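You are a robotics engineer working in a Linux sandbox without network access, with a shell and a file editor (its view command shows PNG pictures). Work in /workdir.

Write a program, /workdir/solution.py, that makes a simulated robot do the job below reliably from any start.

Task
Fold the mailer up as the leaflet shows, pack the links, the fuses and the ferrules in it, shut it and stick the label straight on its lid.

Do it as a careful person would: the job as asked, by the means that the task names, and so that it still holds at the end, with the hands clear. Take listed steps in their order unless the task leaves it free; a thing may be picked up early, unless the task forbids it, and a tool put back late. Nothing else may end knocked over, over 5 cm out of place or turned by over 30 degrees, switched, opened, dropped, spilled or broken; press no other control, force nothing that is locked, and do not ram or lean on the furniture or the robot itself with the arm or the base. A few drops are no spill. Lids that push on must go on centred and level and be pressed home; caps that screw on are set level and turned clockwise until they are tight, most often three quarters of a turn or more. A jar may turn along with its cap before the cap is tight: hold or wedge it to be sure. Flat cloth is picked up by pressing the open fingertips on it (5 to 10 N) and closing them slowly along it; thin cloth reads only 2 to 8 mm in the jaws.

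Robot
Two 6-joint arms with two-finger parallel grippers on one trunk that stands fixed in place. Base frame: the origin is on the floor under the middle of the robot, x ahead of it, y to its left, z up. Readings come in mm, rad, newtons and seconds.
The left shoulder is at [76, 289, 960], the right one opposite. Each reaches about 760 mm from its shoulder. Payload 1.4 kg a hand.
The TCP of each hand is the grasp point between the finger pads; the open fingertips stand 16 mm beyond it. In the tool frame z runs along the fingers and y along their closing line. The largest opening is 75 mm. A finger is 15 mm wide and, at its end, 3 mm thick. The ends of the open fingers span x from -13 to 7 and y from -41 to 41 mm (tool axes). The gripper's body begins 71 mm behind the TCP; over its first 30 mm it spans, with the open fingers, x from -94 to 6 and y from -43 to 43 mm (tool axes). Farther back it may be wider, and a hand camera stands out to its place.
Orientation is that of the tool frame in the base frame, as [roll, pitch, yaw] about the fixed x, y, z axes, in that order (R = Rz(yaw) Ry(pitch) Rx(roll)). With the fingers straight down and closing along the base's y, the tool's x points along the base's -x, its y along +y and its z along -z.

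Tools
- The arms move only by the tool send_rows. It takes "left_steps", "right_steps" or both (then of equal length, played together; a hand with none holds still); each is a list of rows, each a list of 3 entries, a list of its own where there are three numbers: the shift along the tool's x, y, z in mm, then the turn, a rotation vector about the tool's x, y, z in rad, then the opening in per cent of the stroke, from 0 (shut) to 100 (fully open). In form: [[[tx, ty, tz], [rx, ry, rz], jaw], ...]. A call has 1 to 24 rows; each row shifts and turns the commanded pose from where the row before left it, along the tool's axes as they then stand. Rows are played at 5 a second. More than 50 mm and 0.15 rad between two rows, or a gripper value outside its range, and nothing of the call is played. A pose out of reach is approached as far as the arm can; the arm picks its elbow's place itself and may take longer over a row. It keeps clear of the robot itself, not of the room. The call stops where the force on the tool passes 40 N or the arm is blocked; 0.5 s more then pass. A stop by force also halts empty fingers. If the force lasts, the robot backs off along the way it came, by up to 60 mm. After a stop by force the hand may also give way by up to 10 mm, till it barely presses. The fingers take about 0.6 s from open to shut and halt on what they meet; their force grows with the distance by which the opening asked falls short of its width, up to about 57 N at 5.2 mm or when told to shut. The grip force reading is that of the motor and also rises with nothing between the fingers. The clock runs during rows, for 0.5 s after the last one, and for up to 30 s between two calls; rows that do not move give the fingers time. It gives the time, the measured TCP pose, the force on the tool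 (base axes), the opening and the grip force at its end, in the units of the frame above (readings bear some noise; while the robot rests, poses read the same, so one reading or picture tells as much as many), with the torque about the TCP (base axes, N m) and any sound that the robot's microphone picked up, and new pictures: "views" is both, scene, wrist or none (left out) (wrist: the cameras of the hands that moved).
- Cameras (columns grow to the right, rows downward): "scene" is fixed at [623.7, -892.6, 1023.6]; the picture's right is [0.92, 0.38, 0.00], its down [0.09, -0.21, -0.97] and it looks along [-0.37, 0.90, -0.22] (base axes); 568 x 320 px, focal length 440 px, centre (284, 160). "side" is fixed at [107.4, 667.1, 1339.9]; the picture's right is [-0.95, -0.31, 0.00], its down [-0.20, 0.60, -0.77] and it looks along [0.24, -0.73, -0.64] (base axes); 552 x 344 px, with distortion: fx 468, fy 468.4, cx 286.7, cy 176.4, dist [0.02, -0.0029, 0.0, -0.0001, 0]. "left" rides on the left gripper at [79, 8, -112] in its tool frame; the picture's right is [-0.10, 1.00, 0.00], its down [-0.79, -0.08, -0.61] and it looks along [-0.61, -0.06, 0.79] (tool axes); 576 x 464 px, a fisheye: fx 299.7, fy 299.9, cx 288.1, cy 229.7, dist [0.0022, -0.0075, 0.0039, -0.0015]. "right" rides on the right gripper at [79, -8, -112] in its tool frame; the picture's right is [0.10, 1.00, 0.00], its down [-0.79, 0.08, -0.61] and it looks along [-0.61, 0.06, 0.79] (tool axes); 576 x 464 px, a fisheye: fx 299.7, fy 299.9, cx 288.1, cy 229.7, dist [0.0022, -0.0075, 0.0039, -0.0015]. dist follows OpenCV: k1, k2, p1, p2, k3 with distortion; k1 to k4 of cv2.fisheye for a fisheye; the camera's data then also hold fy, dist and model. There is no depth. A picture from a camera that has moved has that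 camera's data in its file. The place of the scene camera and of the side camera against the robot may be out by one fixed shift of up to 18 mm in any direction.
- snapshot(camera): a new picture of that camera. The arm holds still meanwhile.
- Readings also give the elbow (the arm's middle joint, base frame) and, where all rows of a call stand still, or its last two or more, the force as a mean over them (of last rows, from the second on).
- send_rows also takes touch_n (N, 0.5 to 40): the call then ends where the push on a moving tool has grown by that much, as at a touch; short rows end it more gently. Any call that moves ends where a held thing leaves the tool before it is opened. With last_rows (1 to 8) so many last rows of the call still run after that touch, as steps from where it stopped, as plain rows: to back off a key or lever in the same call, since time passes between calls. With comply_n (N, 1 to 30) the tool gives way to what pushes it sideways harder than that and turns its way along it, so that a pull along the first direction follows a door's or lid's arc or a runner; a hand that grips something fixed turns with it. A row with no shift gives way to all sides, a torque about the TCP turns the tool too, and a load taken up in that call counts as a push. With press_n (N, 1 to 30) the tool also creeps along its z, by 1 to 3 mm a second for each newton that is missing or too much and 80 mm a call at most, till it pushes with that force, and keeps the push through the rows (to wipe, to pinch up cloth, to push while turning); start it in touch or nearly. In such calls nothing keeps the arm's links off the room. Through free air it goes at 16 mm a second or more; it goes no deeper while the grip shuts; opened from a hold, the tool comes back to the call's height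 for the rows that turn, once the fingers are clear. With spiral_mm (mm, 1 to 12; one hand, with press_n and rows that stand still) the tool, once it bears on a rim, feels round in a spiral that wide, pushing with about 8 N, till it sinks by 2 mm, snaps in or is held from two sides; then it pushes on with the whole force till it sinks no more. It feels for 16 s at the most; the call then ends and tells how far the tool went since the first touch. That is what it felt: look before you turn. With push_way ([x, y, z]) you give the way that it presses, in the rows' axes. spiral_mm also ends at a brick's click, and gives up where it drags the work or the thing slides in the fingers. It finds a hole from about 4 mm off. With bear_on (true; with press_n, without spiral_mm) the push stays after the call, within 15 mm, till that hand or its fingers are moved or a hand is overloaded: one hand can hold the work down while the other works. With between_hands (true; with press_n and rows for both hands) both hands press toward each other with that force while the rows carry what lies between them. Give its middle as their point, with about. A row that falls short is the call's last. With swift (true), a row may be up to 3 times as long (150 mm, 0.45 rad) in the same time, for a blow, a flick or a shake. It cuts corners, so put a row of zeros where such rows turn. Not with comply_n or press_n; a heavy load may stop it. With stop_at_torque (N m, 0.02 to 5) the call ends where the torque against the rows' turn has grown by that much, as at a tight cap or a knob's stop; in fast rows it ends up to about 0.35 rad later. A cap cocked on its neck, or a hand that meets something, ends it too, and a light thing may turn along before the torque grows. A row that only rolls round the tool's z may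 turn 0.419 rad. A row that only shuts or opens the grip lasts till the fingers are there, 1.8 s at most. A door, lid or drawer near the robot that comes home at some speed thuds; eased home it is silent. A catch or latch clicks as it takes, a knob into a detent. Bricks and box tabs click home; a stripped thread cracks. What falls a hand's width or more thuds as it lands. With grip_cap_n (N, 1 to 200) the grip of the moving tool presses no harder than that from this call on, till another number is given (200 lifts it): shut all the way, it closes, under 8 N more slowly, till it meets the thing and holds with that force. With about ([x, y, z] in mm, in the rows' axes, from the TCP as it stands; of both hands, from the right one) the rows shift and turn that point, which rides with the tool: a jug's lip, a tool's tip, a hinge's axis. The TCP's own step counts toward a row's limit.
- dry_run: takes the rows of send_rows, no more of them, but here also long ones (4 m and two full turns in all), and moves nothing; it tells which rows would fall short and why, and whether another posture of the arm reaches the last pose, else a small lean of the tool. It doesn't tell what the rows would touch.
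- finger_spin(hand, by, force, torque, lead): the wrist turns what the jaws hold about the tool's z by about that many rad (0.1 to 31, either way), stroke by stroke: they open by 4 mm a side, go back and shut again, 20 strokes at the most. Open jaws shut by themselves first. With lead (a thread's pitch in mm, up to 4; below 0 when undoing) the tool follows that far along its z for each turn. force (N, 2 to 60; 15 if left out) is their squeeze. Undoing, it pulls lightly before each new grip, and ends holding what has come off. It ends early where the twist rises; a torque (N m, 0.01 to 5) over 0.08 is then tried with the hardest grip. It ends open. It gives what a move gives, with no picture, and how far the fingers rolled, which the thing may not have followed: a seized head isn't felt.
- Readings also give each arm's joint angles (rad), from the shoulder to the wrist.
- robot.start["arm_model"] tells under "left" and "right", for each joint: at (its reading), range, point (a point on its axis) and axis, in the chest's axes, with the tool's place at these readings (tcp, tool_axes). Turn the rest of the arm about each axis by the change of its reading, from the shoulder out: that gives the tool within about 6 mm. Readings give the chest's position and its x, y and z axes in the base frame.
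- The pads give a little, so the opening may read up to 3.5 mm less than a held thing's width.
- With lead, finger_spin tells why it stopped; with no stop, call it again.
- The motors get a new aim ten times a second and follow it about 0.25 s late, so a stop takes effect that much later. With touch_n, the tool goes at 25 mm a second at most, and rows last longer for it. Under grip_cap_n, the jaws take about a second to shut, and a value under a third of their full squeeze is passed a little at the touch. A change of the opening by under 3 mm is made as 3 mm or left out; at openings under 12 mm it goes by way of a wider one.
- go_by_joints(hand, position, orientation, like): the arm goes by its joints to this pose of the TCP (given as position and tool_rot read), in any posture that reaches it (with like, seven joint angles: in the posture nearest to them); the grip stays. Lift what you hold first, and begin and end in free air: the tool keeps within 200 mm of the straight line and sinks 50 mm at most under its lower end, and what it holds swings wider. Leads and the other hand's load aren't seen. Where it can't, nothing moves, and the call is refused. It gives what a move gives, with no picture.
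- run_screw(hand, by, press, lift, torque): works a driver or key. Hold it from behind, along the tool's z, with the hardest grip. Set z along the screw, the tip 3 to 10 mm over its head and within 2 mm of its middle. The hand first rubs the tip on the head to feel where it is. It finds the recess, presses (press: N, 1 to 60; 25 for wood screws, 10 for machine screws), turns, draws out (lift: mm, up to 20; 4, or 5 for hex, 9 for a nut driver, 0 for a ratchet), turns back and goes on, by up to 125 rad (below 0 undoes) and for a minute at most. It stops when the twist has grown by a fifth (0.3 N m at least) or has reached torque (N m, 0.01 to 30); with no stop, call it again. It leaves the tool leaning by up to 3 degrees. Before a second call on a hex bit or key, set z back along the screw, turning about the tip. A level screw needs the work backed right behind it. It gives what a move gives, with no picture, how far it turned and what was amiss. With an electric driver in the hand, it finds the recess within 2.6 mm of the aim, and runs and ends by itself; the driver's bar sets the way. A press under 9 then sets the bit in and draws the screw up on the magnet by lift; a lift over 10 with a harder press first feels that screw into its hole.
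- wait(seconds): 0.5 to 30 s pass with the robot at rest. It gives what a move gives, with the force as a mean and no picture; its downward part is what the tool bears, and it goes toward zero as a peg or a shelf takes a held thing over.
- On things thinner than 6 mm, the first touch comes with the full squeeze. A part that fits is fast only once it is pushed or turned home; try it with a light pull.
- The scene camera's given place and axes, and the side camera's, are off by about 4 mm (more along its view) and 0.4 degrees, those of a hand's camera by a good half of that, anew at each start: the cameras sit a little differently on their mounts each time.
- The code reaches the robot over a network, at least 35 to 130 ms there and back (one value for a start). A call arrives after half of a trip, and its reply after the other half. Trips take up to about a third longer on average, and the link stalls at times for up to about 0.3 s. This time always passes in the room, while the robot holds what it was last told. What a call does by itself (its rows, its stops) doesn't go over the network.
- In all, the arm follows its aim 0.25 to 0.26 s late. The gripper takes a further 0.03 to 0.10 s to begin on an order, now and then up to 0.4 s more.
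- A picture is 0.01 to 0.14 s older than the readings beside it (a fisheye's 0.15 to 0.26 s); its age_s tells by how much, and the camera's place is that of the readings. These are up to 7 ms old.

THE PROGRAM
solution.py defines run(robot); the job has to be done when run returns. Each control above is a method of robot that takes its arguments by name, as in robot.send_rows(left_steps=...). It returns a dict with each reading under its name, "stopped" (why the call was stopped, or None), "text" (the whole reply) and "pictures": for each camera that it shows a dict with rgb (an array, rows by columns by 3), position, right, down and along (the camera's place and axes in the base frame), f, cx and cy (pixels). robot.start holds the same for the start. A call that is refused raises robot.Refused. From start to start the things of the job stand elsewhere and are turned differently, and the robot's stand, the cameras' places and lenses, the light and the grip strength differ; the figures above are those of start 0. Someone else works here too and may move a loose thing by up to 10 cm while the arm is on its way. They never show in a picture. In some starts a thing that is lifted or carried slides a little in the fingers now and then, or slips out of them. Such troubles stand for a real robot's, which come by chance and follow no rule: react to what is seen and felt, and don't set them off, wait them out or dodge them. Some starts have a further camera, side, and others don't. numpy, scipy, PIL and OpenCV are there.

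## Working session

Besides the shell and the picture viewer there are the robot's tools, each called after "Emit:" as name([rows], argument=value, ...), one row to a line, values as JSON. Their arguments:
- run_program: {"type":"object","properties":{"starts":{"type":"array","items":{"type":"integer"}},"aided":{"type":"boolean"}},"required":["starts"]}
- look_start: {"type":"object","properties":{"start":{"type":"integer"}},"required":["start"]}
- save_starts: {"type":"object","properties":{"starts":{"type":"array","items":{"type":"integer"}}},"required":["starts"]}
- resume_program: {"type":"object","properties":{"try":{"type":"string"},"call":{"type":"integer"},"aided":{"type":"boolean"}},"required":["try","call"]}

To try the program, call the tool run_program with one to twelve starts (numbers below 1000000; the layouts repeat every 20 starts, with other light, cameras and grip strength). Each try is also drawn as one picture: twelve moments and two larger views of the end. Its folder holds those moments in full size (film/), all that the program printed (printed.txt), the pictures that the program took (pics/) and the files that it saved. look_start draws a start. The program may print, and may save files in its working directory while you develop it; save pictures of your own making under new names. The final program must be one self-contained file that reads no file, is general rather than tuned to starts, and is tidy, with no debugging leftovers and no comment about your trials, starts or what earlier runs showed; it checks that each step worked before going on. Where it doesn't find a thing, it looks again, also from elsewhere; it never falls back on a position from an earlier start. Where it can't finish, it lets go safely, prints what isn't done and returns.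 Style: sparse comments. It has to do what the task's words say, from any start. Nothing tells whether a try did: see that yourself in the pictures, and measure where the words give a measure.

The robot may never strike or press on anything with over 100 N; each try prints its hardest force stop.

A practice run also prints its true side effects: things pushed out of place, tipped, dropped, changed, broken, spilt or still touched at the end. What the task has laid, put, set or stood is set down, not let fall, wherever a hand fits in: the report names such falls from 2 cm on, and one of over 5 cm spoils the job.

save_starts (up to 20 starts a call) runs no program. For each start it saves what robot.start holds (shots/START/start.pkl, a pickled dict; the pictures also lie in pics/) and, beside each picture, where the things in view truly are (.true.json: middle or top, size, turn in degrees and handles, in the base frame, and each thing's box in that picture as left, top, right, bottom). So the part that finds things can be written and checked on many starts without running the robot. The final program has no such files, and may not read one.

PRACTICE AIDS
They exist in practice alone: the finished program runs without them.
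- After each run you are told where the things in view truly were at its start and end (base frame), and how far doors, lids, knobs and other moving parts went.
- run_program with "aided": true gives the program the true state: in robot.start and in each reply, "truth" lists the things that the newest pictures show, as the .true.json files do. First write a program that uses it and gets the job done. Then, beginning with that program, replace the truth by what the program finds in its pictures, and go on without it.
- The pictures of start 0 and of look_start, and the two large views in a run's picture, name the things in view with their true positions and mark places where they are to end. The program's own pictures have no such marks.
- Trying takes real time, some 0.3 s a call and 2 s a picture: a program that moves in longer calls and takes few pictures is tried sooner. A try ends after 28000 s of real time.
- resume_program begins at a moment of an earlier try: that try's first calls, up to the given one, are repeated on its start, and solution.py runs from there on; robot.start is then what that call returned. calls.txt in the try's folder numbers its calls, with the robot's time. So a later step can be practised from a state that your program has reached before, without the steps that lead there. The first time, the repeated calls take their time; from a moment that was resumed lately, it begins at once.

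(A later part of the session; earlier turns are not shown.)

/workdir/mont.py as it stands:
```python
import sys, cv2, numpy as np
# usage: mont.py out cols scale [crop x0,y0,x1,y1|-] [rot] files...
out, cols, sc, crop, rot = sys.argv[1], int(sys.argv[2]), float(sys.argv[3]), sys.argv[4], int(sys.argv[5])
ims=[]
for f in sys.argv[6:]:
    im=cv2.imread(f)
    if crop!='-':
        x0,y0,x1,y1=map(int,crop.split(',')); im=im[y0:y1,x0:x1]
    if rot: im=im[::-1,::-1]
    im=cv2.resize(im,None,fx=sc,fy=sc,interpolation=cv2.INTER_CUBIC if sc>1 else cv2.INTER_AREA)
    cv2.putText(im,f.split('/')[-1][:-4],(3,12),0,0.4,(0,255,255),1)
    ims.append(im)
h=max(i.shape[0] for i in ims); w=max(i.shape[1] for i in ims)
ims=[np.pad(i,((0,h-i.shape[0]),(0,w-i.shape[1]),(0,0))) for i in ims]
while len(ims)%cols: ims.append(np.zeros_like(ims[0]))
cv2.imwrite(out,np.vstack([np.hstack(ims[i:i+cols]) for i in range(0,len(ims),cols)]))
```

View /workdir/v/a.png

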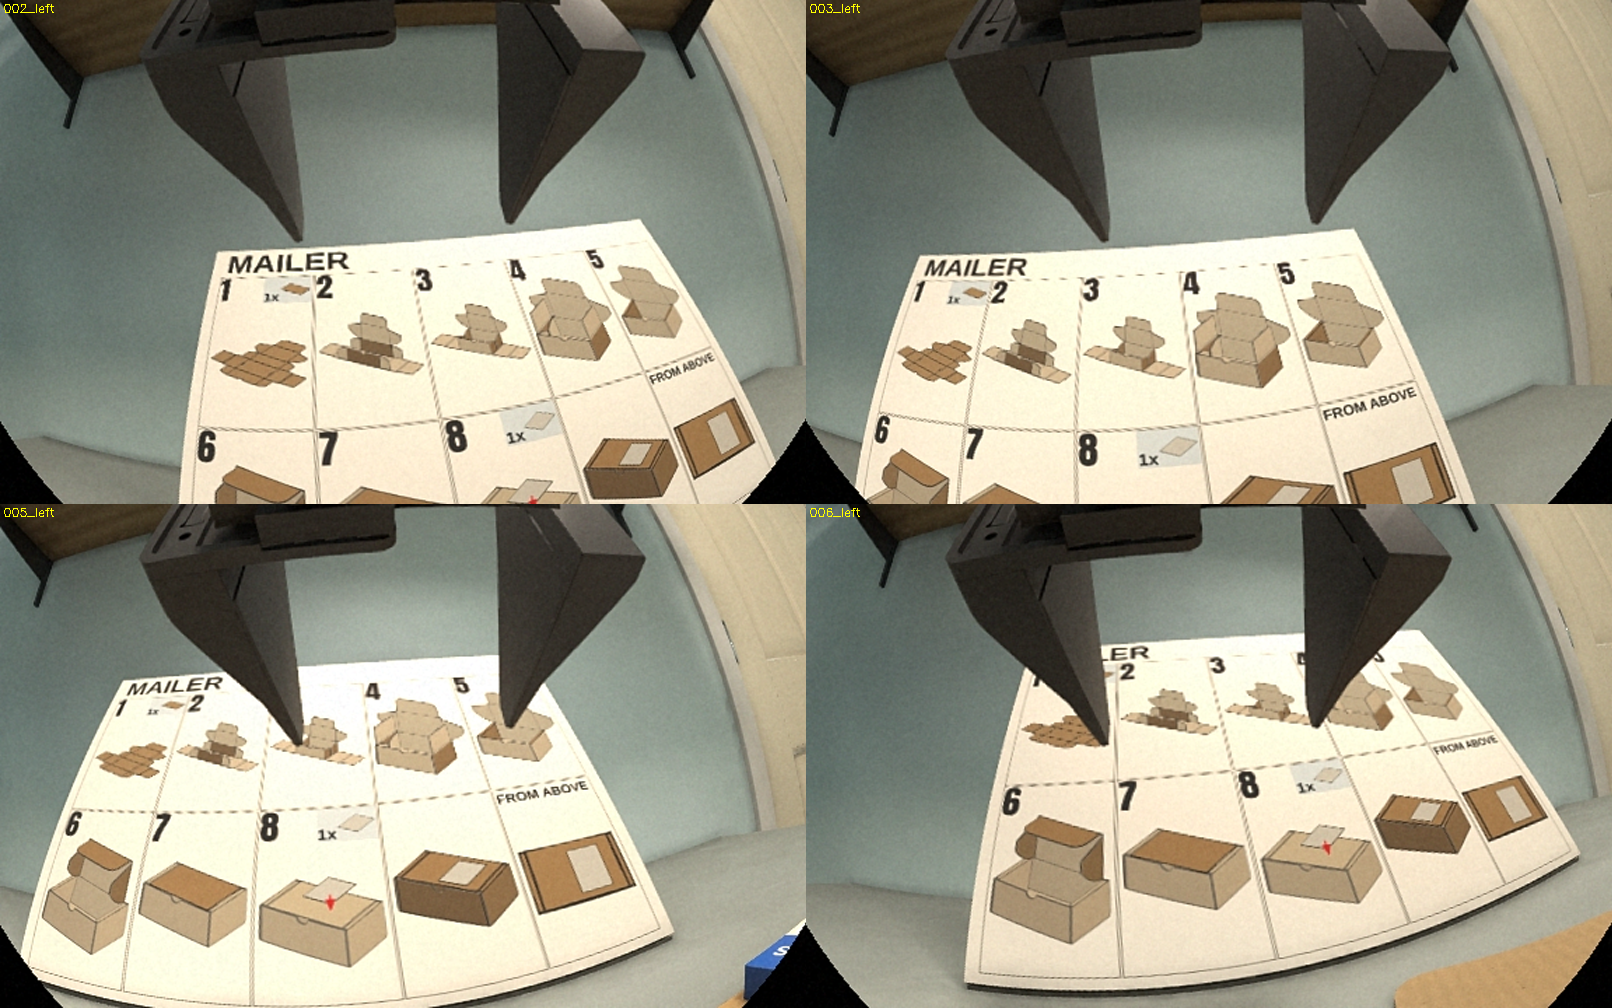

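View /workdir/v/b.png

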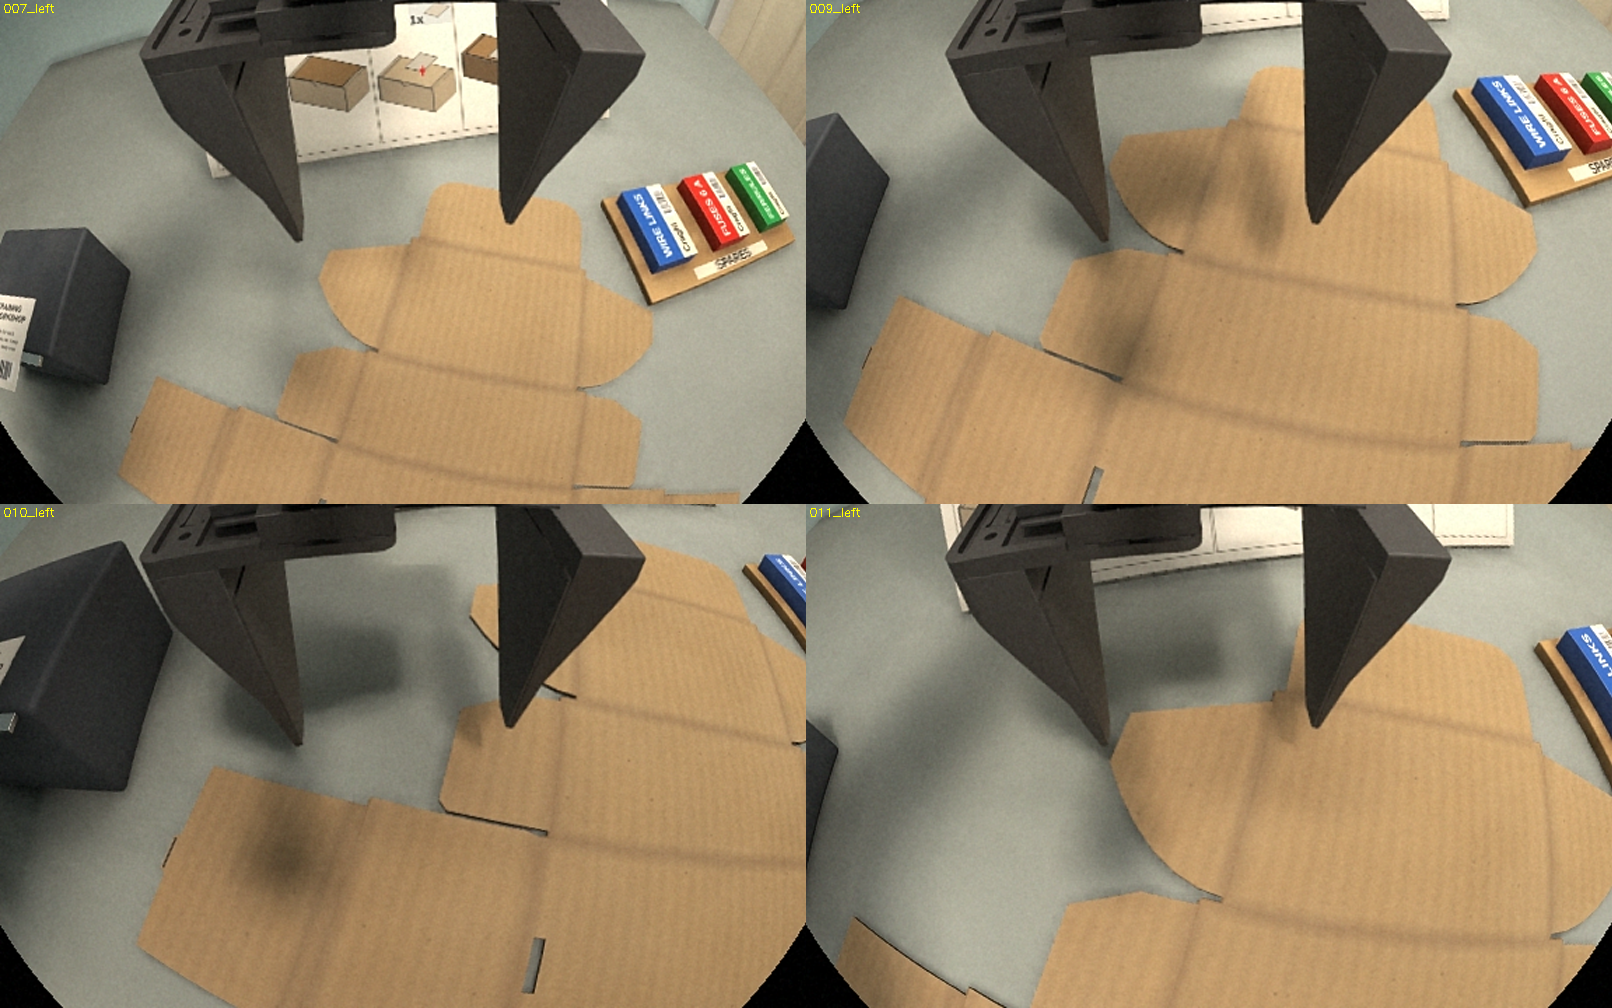

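```bash
cd /workdir
cat > geo.py <<'EOF'
import numpy as np, cv2, json, pickle
from scipy.spatial.transform import Rotation as Rot
def loadpic(f):
    c=json.load(open(f[:-4]+'.json')); c['rgb']=cv2.imread(f)[:,:,::-1].copy(); return c
def camT(c):
    T=np.eye(4); U,_,Vt=np.linalg.svd(np.c_[c['right'],c['down'],c['along']]); T[:3,:3]=U@Vt; T[:3,3]=c['position']; return T
def proj(c,P):
    x,y,z=P[...,0],P[...,1],P[...,2]
    if c.get('model')=='fisheye':
        r=np.hypot(x,y)+1e-9; t=np.arctan2(r,z); k=c['dist']; t2=t*t
        s=t*(1+t2*(k[0]+t2*(k[1]+t2*(k[2]+t2*k[3]))))/r
        a,b=x*s,y*s
    else:
        z=np.maximum(z,1e-3); a,b=x/z,y/z
        if 'dist' in c:
            k=c['dist']; r2=np.minimum(a*a+b*b,2); s=1+r2*(k[0]+r2*(k[1]+r2*k[4]))
            a,b=a*s+2*k[2]*a*b+k[3]*(r2+2*a*a), b*s+k[2]*(r2+2*b*b)+2*k[3]*a*b
    return np.stack([c['cx']+c['f']*a,c['cy']+c.get('fy',c['f'])*b],-1)
def ap(T,P): return P@T[:3,:3].T+T[:3,3]
def Tz(x,y,z,yaw):
    T=np.eye(4); T[:3,:3]=Rot.from_euler('z',yaw).as_matrix(); T[:3,3]=x,y,z; return T
def rect(c,Tcm,s=2,u=(-160,300),v=(-260,260),z=0):
    U,V=np.meshgrid(np.arange(u[1],u[0],-1/s),np.arange(v[1],v[0],-1/s),indexing='ij')
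    px=proj(c,ap(Tcm,np.stack([U,V,U*0+z],-1))).astype(np.float32)
    return cv2.remap(c['rgb'],px[...,0],px[...,1],cv2.INTER_CUBIC)
EOF
python3 - <<'EOF'
from geo import *
acc={}
for s in range(20):
    th={}
    for c in ['scene','left','right','side']:
        for x in json.load(open(f'shots/{s}/pics/000_{c}.true.json'))['things']: th[x['name']]=x
    m=th['mailer']; yaw=np.radians(m['yaw']+90)
    if 'mailer lid' in th and 'mailer front wall' in th:
        d=np.array(th['mailer lid']['centre'])-th['mailer front wall']['centre']; yaw=np.arctan2(d[1],d[0])
    Ti=np.linalg.inv(Tz(*m['centre'],yaw))
    for n,x in th.items():
        if 'pivot' in x:
            for k in ('centre','pivot'): acc.setdefault((n,k),[]).append(ap(Ti,np.array(x[k])))
            if 'handles' in x: acc.setdefault((n,'handle'),[]).append(ap(Ti,np.array(x['handles'][0])))
        elif n not in ('mailer','links','fuses','ferrules','label','mailer inside'): print(s,{k:v for k,v in x.items() if k!='box'})
for k in sorted(acc): print(k,len(acc[k]),np.mean(acc[k],0).round(1),np.std(acc[k],0).round(1))
Tm=Tz(279,31,723,np.radians(-20.7))
ims=[]
for f in ['shots/0/pics/000_left.png','runs/002_start0/pics/007_left.png']:
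    c=loadpic(f); im=rect(c,np.linalg.inv(camT(c))@Tm,1.5)
    for u in (-51.5,51.5,123.2): cv2.line(im,(0,int((300-u)*1.5)),(2000,int((300-u)*1.5)),(255,0,0),1)
    for v in (-83,83): cv2.line(im,(int((260-v)*1.5),0),(int((260-v)*1.5),2000),(255,0,0),1)
    ims.append(im)
cv2.imwrite('v/a.png',np.hstack(ims)[:,:,::-1])
EOF
```

```text
2 {'name': 'spares board', 'centre': [459.0, -352.0, 724.0], 'size': [224.0, 106.0, 9.0], 'yaw': -87.0, 'tilt': 0, 'foot_top_z': [720.0, 729.0]}
7 {'name': 'label feeder', 'centre': [531.0, 327.0, 757.0], 'size': [120.0, 118.0, 75.0], 'yaw': -89.0, 'tilt': 0, 'foot_top_z': [720.0, 795.0]}
19 {'name': 'spares board', 'centre': [475.0, -243.0, 724.0], 'size': [224.0, 106.0, 9.0], 'yaw': -93.0, 'tilt': 0, 'foot_top_z': [720.0, 729.0]}
('mailer back wall', 'centre') 16 [87.2  0.2  0. ] [0.4 0.6 0. ]
('mailer back wall', 'pivot') 16 [51.4  0.1  0. ] [0.4 0.6 0. ]
('mailer front wall', 'centre') 17 [-86.8  -0.3   0. ] [0.3 0.5 0. ]
('mailer front wall', 'pivot') 17 [-51.5  -0.1   0. ] [0.3 0.4 0. ]
('mailer left back ear', 'centre') 18 [ 85.4 102.7   0. ] [0.6 0.5 0. ]
('mailer left back ear', 'handle') 18 [ 81.7 119.5   0. ] [0.7 0.4 0. ]
('mailer left back ear', 'pivot') 18 [87.6 79.9  0. ] [0.6 0.7 0. ]
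('mailer left front ear', 'centre') 19 [-85.7 102.4   0. ] [0.5 0.5 0. ]
('mailer left front ear', 'handle') 19 [-81.9 119.2   0. ] [0.7 0.6 0. ]
('mailer left front ear', 'pivot') 19 [-87.8  79.7   0. ] [0.5 0.5 0. ]
('mailer left inner wall', 'centre') 18 [ -0.2 195.7   0. ] [0.9 0.3 0. ]
('mailer left inner wall', 'handle') 18 [-1.00e-01  2.23e+02  0.00e+00] [0.9 0.3 0. ]
('mailer left inner wall', 'pivot') 18 [-1.000e-01  1.611e+02  0.000e+00] [0.8 0.4 0. ]
('mailer left lid wing', 'centre') 9 [171.5  98.2   0. ] [0.5 0.6 0. ]
('mailer left lid wing', 'handle') 9 [180.5 126.2   0. ] [0.6 0.6 0. ]
('mailer left lid wing', 'pivot') 9 [170.6  72.    0. ] [0.6 0.6 0. ]
('mailer left outer wall', 'centre') 19 [ -0.2 118.9   0. ] [0.6 0.4 0. ]
('mailer left outer wall', 'pivot') 19 [ 0.  83.1  0. ] [0.5 0.4 0. ]
('mailer left wall top', 'centre') 19 [ -0.2 157.9   0. ] [0.8 0.4 0. ]
('mailer left wall top', 'pivot') 19 [ -0.2 154.1   0. ] [0.7 0.3 0. ]
('mailer lid', 'centre') 8 [ 1.724e+02 -1.000e-01  0.000e+00] [0.4 0.3 0. ]
('mailer lid', 'pivot') 8 [ 1.224e+02 -1.000e-01  0.000e+00] [0.4 0.5 0. ]
('mailer right back ear', 'centre') 10 [  85.4 -102.7    0. ] [0.5 0.7 0. ]
('mailer right back ear', 'handle') 10 [  81.7 -119.3    0. ] [0.6 0.4 0. ]
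('mailer right back ear', 'pivot') 10 [ 87.8 -80.    0. ] [0.3 0.7 0. ]
('mailer right front ear', 'centre') 13 [ -85.3 -102.9    0. ] [0.5 0.4 0. ]
('mailer right front ear', 'handle') 13 [ -81.6 -119.6    0. ] [0.6 0.6 0. ]
('mailer right front ear', 'pivot') 13 [-87.5 -80.2   0. ] [0.3 0.6 0. ]
('mailer right inner wall', 'centre') 8 [ 1.000e-01 -1.961e+02  0.000e+00] [0.8 0.3 0. ]
('mailer right inner wall', 'handle') 8 [   0.  -223.3    0. ] [1.1 0.3 0. ]
('mailer right inner wall', 'pivot') 8 [ 1.000e-01 -1.612e+02  0.000e+00] [0.7 0.4 0. ]
('mailer right lid wing', 'centre') 1 [171.6 -98.5   0. ] [0. 0. 0.]
('mailer right lid wing', 'handle') 1 [ 180.5 -126.2    0. ] [0. 0. 0.]
('mailer right lid wing', 'pivot') 1 [170.7 -71.9   0. ] [0. 0. 0.]
('mailer right outer wall', 'centre') 12 [   0.2 -119.1    0. ] [0.4 0.3 0. ]
('mailer right outer wall', 'pivot') 12 [ -0.  -83.2   0. ] [0.3 0.3 0. ]
('mailer right wall top', 'centre') 6 [-1.000e-01 -1.581e+02  0.000e+00] [0.5 0.4 0. ]
('mailer right wall top', 'pivot') 6 [ 1.000e-01 -1.544e+02  0.000e+00] [0.3 0.4 0. ]
```

View /workdir/v/a.png

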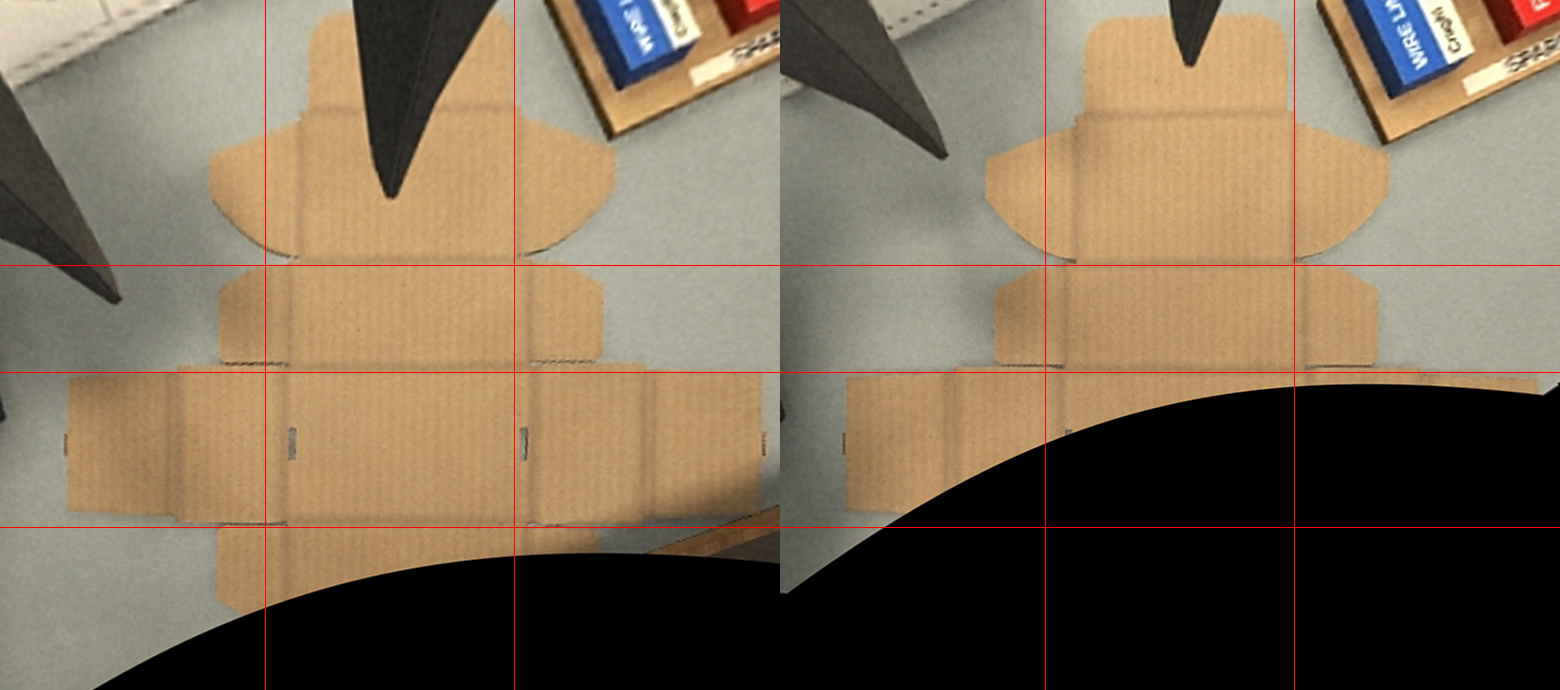

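```bash
cd /workdir; cat > flatfit.py <<'EOF'
from geo import *
from scipy.ndimage import map_coordinates
HALF=[(-122.5,11),(-122.5,80),(-121,80),(-121,104),(-108,127),(-57,127),(-54,124),None,(-52,130),(-52,154),(-48,154),(-48,161),(-45,230),(-8,230),None,(8,230),(45,230),(48,161),(48,154),(52,154),(52,130),None,(54,124),(57,127),(108,127),(121,104),None,(131,95),(142,111),(157,124),(176,134),(194,134),(217,73),None,(224,68),(267,68),(281,62),(287,48),(287,0)]
def outline(step=4):
    P=[];N=[]
    for a,b in zip(HALF,HALF[1:]):
        if a is None or b is None: continue
        a=np.array(a,float);b=np.array(b,float);L=np.linalg.norm(b-a);n=int(L//step)
        for i in range(n):
            p=a+(b-a)*(i+.5)/n; d=(b-a)/L; nn=np.array([-d[1],d[0]])
            for s in (1,-1): P.append([p[0],s*p[1],0]);N.append([nn[0],s*nn[1],0])
    return np.array(P),np.array(N)
def chroma(rgb):
    f=cv2.GaussianBlur(rgb.astype(np.float32),(0,0),0.7)
    return (f[...,0]-f[...,2])/(f.sum(2)+30), f.mean(2)
def dT(x):
    T=np.eye(4);T[:3,:3]=Rot.from_rotvec(x[3:]).as_matrix();T[:3,3]=x[:3];return T
def fit(c,T,th=2.8):
    P0,N=outline(); ch,lum=chroma(c['rgb'])
    for R in (30,25,20,14,10,6,4,3,3,2,2):
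        cam=np.linalg.inv(T)[:3,3]; P=P0.copy(); P[((cam-P)*N).sum(1)>0,2]=-th
        X=ap(T,P); p=proj(c,X); t=proj(c,ap(T,P+np.cross(N,[0,0,1])*.5))-p; n=np.c_[-t[:,1],t[:,0]]; n/=np.linalg.norm(n,axis=1)[:,None]
        n*=np.sign(((proj(c,ap(T,P+N*.5))-p)*n).sum(1))[:,None]
        s=np.arange(-R-2,R+2.1,.5); q=p[:,None]+s[None,:,None]*n[:,None]
        a=map_coordinates(ch,[q[...,1],q[...,0]],order=1); l=map_coordinates(lum,[q[...,1],q[...,0]],order=1)
        g=(a[:,:-4]-a[:,4:])*(np.minimum(l[:,:-4],l[:,4:])>70); k=g[:,1:-1].argmax(1)+1; i=np.arange(len(k))
        d=s[k+2]+.5*np.clip(.5*(g[i,k-1]-g[i,k+1])/(g[i,k-1]-2*g[i,k]+g[i,k+1]-1e-9),-1,1)
        ok=(g[i,k]>.05)&(p>3).all(1)&(p[:,0]<c['rgb'].shape[1]-3)&(p[:,1]<c['rgb'].shape[0]-3)
        J=np.stack([((proj(c,ap(dT(e),X))-p)*n).sum(1)/e.sum() for e in np.diag([.01]*3+[1e-4]*3)],1)
        x=np.zeros(6)
        for _ in range(6):
            w=ok/(1+((d-J@x)/(R/4))**2)
            x=np.linalg.solve(J.T@(J*w[:,None])+np.diag([R*.02]*3+[R*30]*3),J.T@(w*d))
        T=dT(x)@T
    return T,ok.sum(),np.median(abs(d[ok]))
def truthT(s):
    th={}
    for c in ['scene','left','right','side']:
        for x in json.load(open(f'shots/{s}/pics/000_{c}.true.json'))['things']: th[x['name']]=x
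    m=th['mailer']; return Tz(*m['centre'][:2],722.8,np.radians(m['yaw']+90))
if __name__=='__main__':
    L=[(s,f'shots/{s}/pics/000_left.png') for s in range(20) if s!=7]+[(0,f'runs/002_start0/pics/{k:03d}_left.png') for k in (7,9,10,11)]
    acc=0;W=0
    for s,f in L:
        c=loadpic(f); Tm=truthT(s); T,n,e=fit(c,np.linalg.inv(camT(c))@Tm)
        Tc=Tm@np.linalg.inv(T); E=Tc@np.linalg.inv(camT(c))
        tip=np.array([0,0,137.]); 
        print(s,n,round(e,2),(Tc[:3,3]-c['position']).round(1),np.degrees(Rot.from_matrix(E[:3,:3]).as_rotvec()).round(1),'tcp',(ap(Tc,tip)-ap(camT(c),tip)).round(1))
        if e<.6:
            im=rect(c,T,3,(-135,295),(-240,240)).astype(float); w=(im.mean(2,keepdims=True)>85)*(5 if 'runs' in f else 1)
            acc=acc+im*w+(im*w)[:,::-1];W=W+w+w[:,::-1]
    im=(acc/np.maximum(W,1)).astype(np.uint8)[:,:780].copy()
    for u in range(-120,295,20): cv2.putText(im,str(u),(0,(295-u)*3+4),0,.35,(255,0,0)); 
    for v in range(0,240,20): cv2.putText(im,str(v),((240-v)*3-8,10),0,.35,(255,0,0))
    for u in range(-130,295,10):
        for v in range(0,240,10): im[(295-u)*3,(240-v)*3]=(0,0,255)
    for p in HALF:
        if p: cv2.circle(im,(int((240-p[1])*3),int((295-p[0])*3)),1,(255,0,0),-1)
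    cv2.imwrite('v/a.png',im[:,:,::-1])
EOF
python3 flatfit.py
```

```text
0 281 0.39 [-2.1  1.6  1.7] [ 1.8 -0.4  0.1] tcp [-1.3  5.1  2. ]
1 304 0.27 [-6.9  6.1  5.1] [-2.8  0.3 -2.3] tcp [-7.9 -2.4  5.3]
2 264 0.31 [-5.3 -0.5 -3.1] [-0.4 -0.4  0.5] tcp [-4.5 -0.5 -2.4]
3 250 0.34 [ 6.3 15.9  3. ] [-0.6  2.6 -3.2] tcp [ 0.7 10.2 -0.4]
4 314 0.25 [ 3.1 -6.6  4. ] [0.8 1.4 5.6] tcp [0.7 3.  2. ]
5 332 0.25 [ 9.4 -2.5  3.8] [1.9 3.1 3.5] tcp [ 3.7  6.1 -0.8]
6 269 0.3 [-3.6 -1.6 -5.2] [-0.2 -2.5 -0.2] tcp [ 1.  -2.2 -1.5]
8 260 0.26 [4.2 5.2 1.2] [ 1.8  0.3 -1.9] tcp [3.3 5.7 0.5]
9 248 0.23 [ 0.6 -2.7 -4.4] [ 0.2 -0.6  0.3] tcp [ 1.7 -1.9 -3.5]
10 280 0.24 [ 0.1  0.  -0.3] [ 0.8  0.7 -0.3] tcp [-1.2  1.  -1.4]
11 314 0.34 [6.9 8.4 2.1] [2.8 2.  2.3] tcp [ 3.4 17.  -1. ]
12 317 0.31 [5.7 4.3 5.9] [-0.1  3.5  3.8] tcp [-0.6  9.5  1. ]
13 295 0.23 [-7.7 -9.6 -5.2] [-0.  -3.   1.3] tcp [-1.9 -7.7 -0.7]
14 306 0.28 [-12.7  -4.8  -4. ] [-1.1 -4.   0. ] tcp [-5.3 -6.8  2.1]
15 333 0.26 [0.1 8.9 3.2] [-1.2  2.  -1.3] tcp [-4.   4.8  0.6]
16 296 0.33 [ 4.2 -0.9 -3.5] [ 3.5  0.2 -0.2] tcp [ 3.8  5.5 -4.2]
17 329 0.26 [-6.  -5.1 -4. ] [ 1.2 -1.8  2.6] tcp [-2.4  1.1 -1.4]
18 293 0.36 [9.6 3.9 1.6] [1.4 3.  2.7] tcp [ 4.1 10.4 -2.8]
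19 268 0.3 [ -5.8 -11.9   2. ] [ 1.2 -1.1  6. ] tcp [-3.3 -0.8  3.5]
0 229 0.36 [-3.7  1.2  1.3] [ 1.6 -0.8 -0.2] tcp [-2.2  4.   2.2]
0 205 0.49 [-2.4  2.2  3.8] [ 2.3 -0.2  0.3] tcp [-2.   7.   3.8]
0 125 0.17 [-3.  -3.8  4.7] [2.  0.6 0.1] tcp [-4.1  0.1  3.7]
0 129 0.33 [-3.6  2.7  1.4] [2.3 1.  0.6] tcp [-5.4  8.1 -0.2]
```

View /workdir/v/a.png

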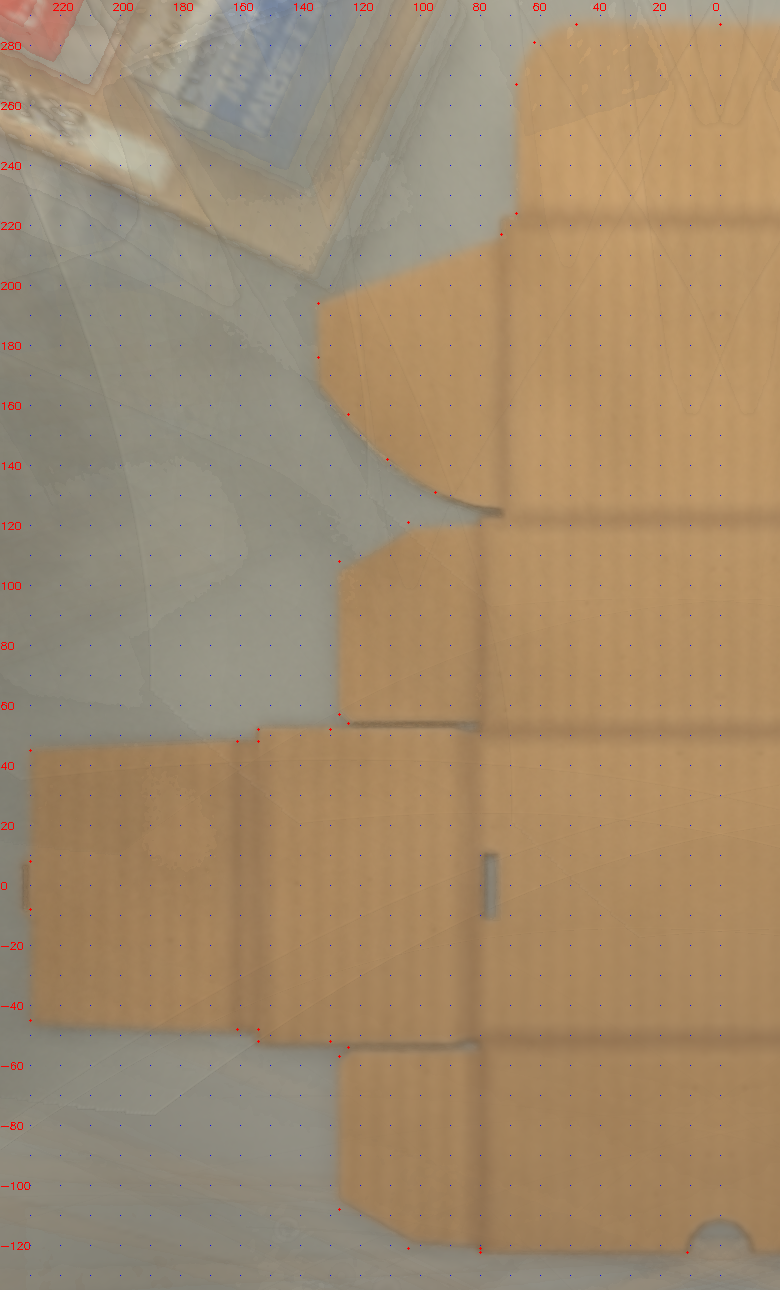

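```bash
cd /workdir; python3 -c "import mujoco" ; pip list 2>/dev/null | head -40; which gcc g++ cc; python3 - <<'EOF'
from geo import *
np.set_printoptions(precision=3,suppress=True,linewidth=150)
def screw(p,a,t):
    T=np.eye(4); a=np.array(a)/np.linalg.norm(a); T[:3,:3]=Rot.from_rotvec(a*t).as_matrix(); T[:3,3]=p-T[:3,:3]@p; return T
for h in ('left','right'):
    out=[]
    for s in range(20):
        d=pickle.load(open(f'shots/{s}/start.pkl','rb')); m=d['arm_model'][h]
        ref=[0,0,0,np.pi/2,0,np.pi/2,0]
        T=np.eye(4); rows=[]
        for j in (0,1,3,4,5,6):
            p=np.array(m['point'][j]);a=np.array(m['axis'][j])
            rows.append(np.r_[ap(T,p),T[:3,:3]@a])
            T=T@screw(p,a,ref[j]-m['at'][j])
        rows.append(np.r_[ap(T,np.array(m['tcp'])),0,0,0])
        A=T[:3,:3]@np.array(m['tool_axes']).T
        rows.append(np.r_[A[:,0],A[:,2]])
        out.append(rows)
    print(h); print(np.mean(out,0)); print(np.std(out,0).max(1))
for h in ('left','right'):
  for s in range(0,20,7):
    d=pickle.load(open(f'shots/{s}/start.pkl','rb')); c=d['pictures'][h]
    T=np.eye(4);T[:3,:3]=Rot.from_euler('xyz',d[h+'_tool_rot']).as_matrix();T[:3,3]=d[h+'_position']
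    print(h,s,(np.linalg.inv(T)@camT(c))[:3].ravel(),c['f'],c['cx'],c['cy'],c['dist'])
EOF
```

```text
left
[[ 60.    300.    -40.9     0.      0.     -1.   ]
 [ 80.01  299.985  -0.      0.      1.      0.   ]
 [ 80.003 299.97  263.992   0.      1.     -0.   ]
 [325.007 299.977 323.985   0.      1.     -0.   ]
 [399.007 299.989 363.49   -0.      0.      1.   ]
 [434.306 299.999 323.978  -1.      0.      0.   ]
 [565.299 299.98  279.979   0.      0.      0.   ]
 [  0.     -0.     -1.      1.     -0.     -0.   ]]
[0.    0.027 0.033 0.042 0.05  0.056 0.048 0.   ]
right
[[  60.    -300.     -40.9      0.       0.       1.   ]
 [  80.008 -299.989   -0.       0.       1.       0.   ]
 [  79.987 -299.955  263.991    0.       1.       0.   ]
 [ 324.982 -299.957  323.993    0.       1.       0.   ]
 [ 398.977 -300.005  363.512    0.      -0.      -1.   ]
 [ 434.281 -300.     324.007    1.      -0.       0.   ]
 [ 565.286 -299.992  280.013    0.       0.       0.   ]
 [   0.      -0.      -1.       1.      -0.       0.   ]]
[0.    0.024 0.037 0.035 0.061 0.057 0.063 0.   ]
left 0 [  -0.096   -0.787   -0.609   79.788    0.995   -0.076   -0.058    7.93    -0.001   -0.612    0.791 -111.61 ] 299.7 288.1 229.7 [ 0.002 -0.007  0.004 -0.002]
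left 7 [  -0.096   -0.786   -0.61    79.632    0.995   -0.077   -0.058    6.951   -0.001   -0.613    0.79  -112.015] 299.7 288.1 229.7 [ 0.002 -0.007  0.004 -0.002]
left 14 [  -0.097   -0.786   -0.61    79.2      0.995   -0.077   -0.059    7.599   -0.001   -0.613    0.79  -111.79 ] 299.7 288.1 229.7 [ 0.002 -0.007  0.004 -0.002]
right 0 [   0.098   -0.787   -0.609   79.784    0.995    0.077    0.06    -8.216   -0.      -0.612    0.791 -111.658] 299.7 288.1 229.7 [ 0.002 -0.007  0.004 -0.002]
right 7 [   0.097   -0.787   -0.61    79.189    0.995    0.077    0.059   -8.085    0.      -0.613    0.79  -111.535] 299.7 288.1 229.7 [ 0.002 -0.007  0.004 -0.002]
right 14 [   0.098   -0.786   -0.61    79.126    0.995    0.078    0.06    -7.621    0.      -0.613    0.79  -111.503] 299.7 288.1 229.7 [ 0.002 -0.007  0.004 -0.002]which: no gcc in (/usr/local/sbin:/usr/local/bin:/usr/sbin:/usr/bin:/sbin:/bin)
which: no g++ in (/usr/local/sbin:/usr/local/bin:/usr/sbin:/usr/bin:/sbin:/bin)
which: no cc in (/usr/local/sbin:/usr/local/bin:/usr/sbin:/usr/bin:/sbin:/bin)
```

```bash
cd /workdir; python3 -c "
import importlib.metadata as m
print(sorted((d.metadata['Name'],d.version) for d in m.distributions()))
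import sys; print(sys.version)"; python3 - <<'EOF'
import pickle
for s in range(0,20,3):
    d=pickle.load(open(f'shots/{s}/start.pkl','rb'))
    print(s,[(k,c['position'],c['f'],c['rgb'].shape) for k,c in d['pictures'].items() if k in('scene','side')])
EOF
```

```text
[('PyOpenGL', '3.1.10'), ('absl-py', '2.2.2'), ('etils', '1.12.0'), ('fsspec', '2024.12.0'), ('glfw', '2.10.0'), ('importlib_resources', '6.4.4'), ('mujoco', '3.10.0'), ('numpy', '2.3.5'), ('opencv-python-headless', '4.12.0.88'), ('pillow', '12.3.0'), ('scipy', '1.16.1'), ('typing_extensions', '4.15.0'), ('zipp', '3.21.0')]
3.13.15 (main, Aug  5 2026, 12:25:43) [GCC 15.3.0]
0 [('scene', array([ 623.7, -892.6, 1023.6]), 439.6, (320, 568, 3)), ('side', array([ 107.4,  667.1, 1339.9]), 468.0, (344, 552, 3))]
3 [('scene', array([ 720.2, -802.3, 1040.8]), 437.3, (320, 568, 3)), ('side', array([  -55.3, -1247. ,  1932.3]), 472.4, (344, 552, 3))]
6 [('scene', array([  73.9,  811.4, 1165.7]), 422.3, (320, 568, 3)), ('side', array([ 581.6, 1272.8, 1909.1]), 472.4, (344, 552, 3))]
9 [('scene', array([ 151.4, -946.9, 1073. ]), 439.6, (320, 568, 3)), ('side', array([  64.7,  767.2, 1702.9]), 472.4, (344, 552, 3))]
12 [('scene', array([ 107.9,  806.5, 1097. ]), 439.6, (320, 568, 3)), ('side', array([ 490.4, -733.8, 1526.3]), 355.8, (344, 552, 3))]
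15 [('scene', array([  71.4, -830.6, 1208. ]), 439.6, (320, 568, 3)), ('side', array([  36.5,  949.9, 1504.7]), 472.4, (344, 552, 3))]
18 [('scene', array([ 295.1,  835.9, 1257.7]), 404.7, (320, 568, 3)), ('side', array([ 556. , -782.7, 1358.8]), 330.9, (344, 552, 3))]
```

```bash
cd /workdir; mkdir -p src; cat > src/a_math.py <<'EOF'
import math

import cv2
import numpy as np
from scipy.ndimage import map_coordinates
from scipy.spatial.transform import Rotation

HANDS = ('left', 'right')
UP = np.array([0.0, 0.0, 1.0])
TIP = 16.0


# ---------------------------------------------------------------- geometry

def unit(v):
    v = np.asarray(v, float)
    return v / np.linalg.norm(v)


def rot(v):
    return cv2.Rodrigues(np.asarray(v, float))[0]


def rotvec(R):
    return Rotation.from_matrix(R).as_rotvec()


def pose(p=(0, 0, 0), R=None):
    T = np.eye(4)
    T[:3, 3] = p
    if R is not None:
        T[:3, :3] = R
    return T


def inv(T):
    return pose(-T[:3, :3].T @ T[:3, 3], T[:3, :3].T)


def apply(T, P):
    return np.asarray(P, float) @ T[:3, :3].T + T[:3, 3]


def screw(point, axis, angle):
    R = rot(np.asarray(axis, float) * angle)
    return pose(point - R @ point, R)


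def twist(x):
    return pose(x[:3], rot(x[3:6]))


def gap(A, B):
    return np.r_[B[:3, 3] - A[:3, 3], rotvec(B[:3, :3] @ A[:3, :3].T)]


def blend(A, B, s):
    d = gap(A, B) * s
    return pose(A[:3, 3] + d[:3], rot(d[3:]) @ A[:3, :3])


def axes(z, x):
    z = unit(z)
    x = unit(x - z * np.dot(x, z))
    return np.c_[x, np.cross(z, x), z]


def flat(x, y, z, yaw):
    return pose((x, y, z), rot(UP * yaw))


def yaw_of(T):
    return math.atan2(T[1, 0], T[0, 0])


def wrap(a):
    return (a + math.pi) % (2 * math.pi) - math.pi


# -------------------------------------------------------------- kinematics

SIDE = {'left': 1, 'right': -1}
JOINT_AT = np.array([[60, 0, 919.1], [80, 0, 960], [80, 0, 1224], [325, 0, 1284], [399, 0, 1323.5], [434.3, 0, 1284]])
JOINT_ZERO = np.array([0, 0, math.pi / 2, 0, math.pi / 2, 0])
JOINT_LOW = np.array([-2.583, -1.535, 0.035, -1.535, 0.035, -2.059])
JOINT_HIGH = np.array([3.019, 2.059, 3.054, 1.535, 3.106, 2.059])
TOOL_ZERO = pose((565.3, 0, 1240), axes((1, 0, 0), (0, 0, -1)))
UPPER, FORE, FORE_TILT = 264.0, math.hypot(245, 60), math.atan2(60, 245)


def chain(hand, q):
    """The tool's pose, and each joint's point and axis, at joint angles q."""
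    s = SIDE[hand]
    ways = np.array([[0, 0, -s], [0, 1, 0], [0, 1, 0], [0, 1, 0], [0, 0, s], [-s, 0, 0]], float)
    T = pose((0, 300 * s, 0))
    points, turned = [], []
    for at, way, angle in zip(JOINT_AT, ways, q - JOINT_ZERO):
        points.append(apply(T, at))
        turned.append(T[:3, :3] @ way)
        T = T @ screw(at, way, angle)
    return T @ TOOL_ZERO, np.array(points), np.array(turned)


def forward(hand, q):
    return chain(hand, q)[0]


def inverse(hand, T):
    """Elbow-up joint angles for a tool pose, and their least margin to a limit (negative: out of reach)."""
    s = SIDE[hand]
    w = apply(T, (-44, 0, -166.3)) - (60, 300 * s, 960)
    heading = math.atan2(w[1], w[0])
    R = rot(-UP * heading) @ T[:3, :3]
    z = R[:, 2]
    pitch = math.atan2(-z[2], z[0])
    pitch += 2 * math.pi * (pitch < -2)
    swing = math.asin(np.clip(z[1], -1, 1))
    x = rot(-UP * swing) @ rot((0, -pitch, 0)) @ R[:, 0]
    roll = math.atan2(x[1], -x[2])
    r = math.hypot(w[0], w[1]) - 20 - 74 * math.cos(pitch)
    h = w[2] + 74 * math.sin(pitch)
    c = (r * r + h * h - UPPER ** 2 - FORE ** 2) / (2 * UPPER * FORE)
    bend = math.acos(np.clip(c, -1, 1))
    lean = math.atan2(r, h) - math.atan2(FORE * math.sin(bend), UPPER + FORE * math.cos(bend))
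    elbow = bend + FORE_TILT
    q = np.array([-s * heading, lean, elbow, pitch - lean - elbow + math.pi / 2, math.pi / 2 + s * swing, -s * roll])
    margin = min((q - JOINT_LOW).min(), (JOINT_HIGH - q).min(), (0.97 - c) * 2)
    return q, margin
EOF
python3 - <<'EOF'
import pickle
exec(open('src/a_math.py').read())
for s in (0,5,7):
  d=pickle.load(open(f'shots/{s}/start.pkl','rb'))
  for h in HANDS:
    q=np.delete(d[h+'_joint angles'],2); T=pose(d[h+'_position'],Rotation.from_euler('xyz',d[h+'_tool_rot']).as_matrix())
    print(gap(forward(h,q),T).round(3), (inverse(h,T)[0]-q).round(3))
for i in range(5):
  for h in HANDS:
    q=np.random.uniform([-1,-.3,.5,-1,.4,-2],[1.2,1,2.2,1.5,2.7,2]); print(abs(inverse(h,forward(h,q))[0]-q).max().round(4),end=' ')
EOF
```

```text
[-0.136 -0.076 -0.056 -0.    -0.001 -0.001] [ 0.001 -0.001  0.001 -0.001  0.     0.   ]
[-0.456  0.333  0.257  0.    -0.     0.   ] [-0.    -0.002  0.001  0.001 -0.    -0.001]
[ 0.067 -0.117 -0.146 -0.    -0.    -0.001] [ 0.     0.     0.    -0.001  0.    -0.   ]
[-0.461  0.119 -0.118  0.002  0.001 -0.001] [-0.001 -0.     0.001  0.001 -0.001 -0.001]
[-0.172 -0.083 -0.345 -0.001  0.003 -0.002] [ 0.     0.002 -0.001  0.002  0.    -0.002]
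[ 0.198  0.309  0.289  0.001 -0.     0.002] [ 0.001  0.    -0.001  0.002 -0.001 -0.002]
0.0 0.0 0.0 0.0 0.0 0.0 0.0 0.0 0.0 0.0 
```

```bash
cd /workdir; cat > x_calib.py <<'EOF'

import pickle, time
def rd(r,h): return pose(r[h+'_position'],Rotation.from_euler('xyz',r[h+'_tool_rot']).as_matrix())
def run(robot):
    rng=np.random.default_rng(int(robot.start['left_position'][0]))
    cmd={h:rd(robot.start,h) for h in HANDS}; log=[]
    m=[t for t in robot.start['truth'] if t['name']=='mailer'][0]; M=flat(*m['centre'],math.radians(m['yaw']+90))
    def path(h,T,step=35,a=.11):
        q0=inverse(h,cmd[h])[0]; q1=inverse(h,T)[0]
        d=gap(cmd[h],T); n=int(max(np.linalg.norm(d[:3])/step,np.linalg.norm(d[3:])/a,abs(q1-q0).max()/a))+1
        return [forward(h,q0+(q1-q0)*(i+1)/n) for i in range(n)]
    def play(h,P,**kw):
        rows=[];q0=inverse(h,cmd[h])[0]
        for T in P:
            D=inv(cmd[h])@T; rows.append([list(D[:3,3]),list(rotvec(D[:3,:3])),100]); cmd[h]=T
        for i in range(0,len(rows),24):
            t=time.time(); r=robot.send_rows(**{h+'_steps':rows[i:i+24]},**(kw if i+24>=len(rows) else {}))
        q=np.delete(r[h+'_joint angles'],2); qc=inverse(h,cmd[h])[0]
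        log.append(dict(h=h,q0=q0,qc=qc,q=q,T=rd(r,h),pic=r['pictures'].get(h) if kw else None,F=r[h+'_force'],M=r[h+'_moment']))
        print(h,((qc-q0)*1000).round(),((q-qc)*1000).round(),r['stopped'],round(time.time()-t,1),r['clock'])
    park={h:pose((300,420*SIDE[h],980),axes((0,0,-1),(-1,0,0))) for h in HANDS}
    play('right',path('right',park['right']))
    for h in HANDS:
        k=0
        while k<22:
            aim=apply(M,(rng.uniform(-20,200),rng.uniform(-100,100),0))
            yaw=rng.uniform(-2.2,2.2)
            R=rot((*rng.normal(0,.4,2),0))@rot(UP*yaw)@axes((0,0,-1),(-1,0,0))
            T=pose(aim-R@np.array([25,0,rng.uniform(100,190)]),R)
            if inverse(h,T)[1]<.08: continue
            P=path(h,T)
            pts=np.array([apply(X,[[0,0,16],[100,0,-112],[-94,43,-71],[-94,-43,-71],[-44,0,-200]]) for X in P]).reshape(-1,3)
            if pts[:,2].min()<800 or ((pts[:,0]<210)&(pts[:,2]<940)).any() or pts[:,0].max()>M[0,3]+270 or (pts[:,1]>230).any() and pts[:,2].min()<840: continue
            play(h,P,views='wrist'); k+=1
            if k%4==0:
                for j in range(3):
                    T=cmd[h].copy(); T[:3,3]+=rng.normal(0,3,3); play(h,[T])
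        play(h,path(h,park[h]))
    pickle.dump((M,log),open('log.pkl','wb'))
EOF
cat src/a_math.py x_calib.py > solution.py
```

```text
(no output)
```

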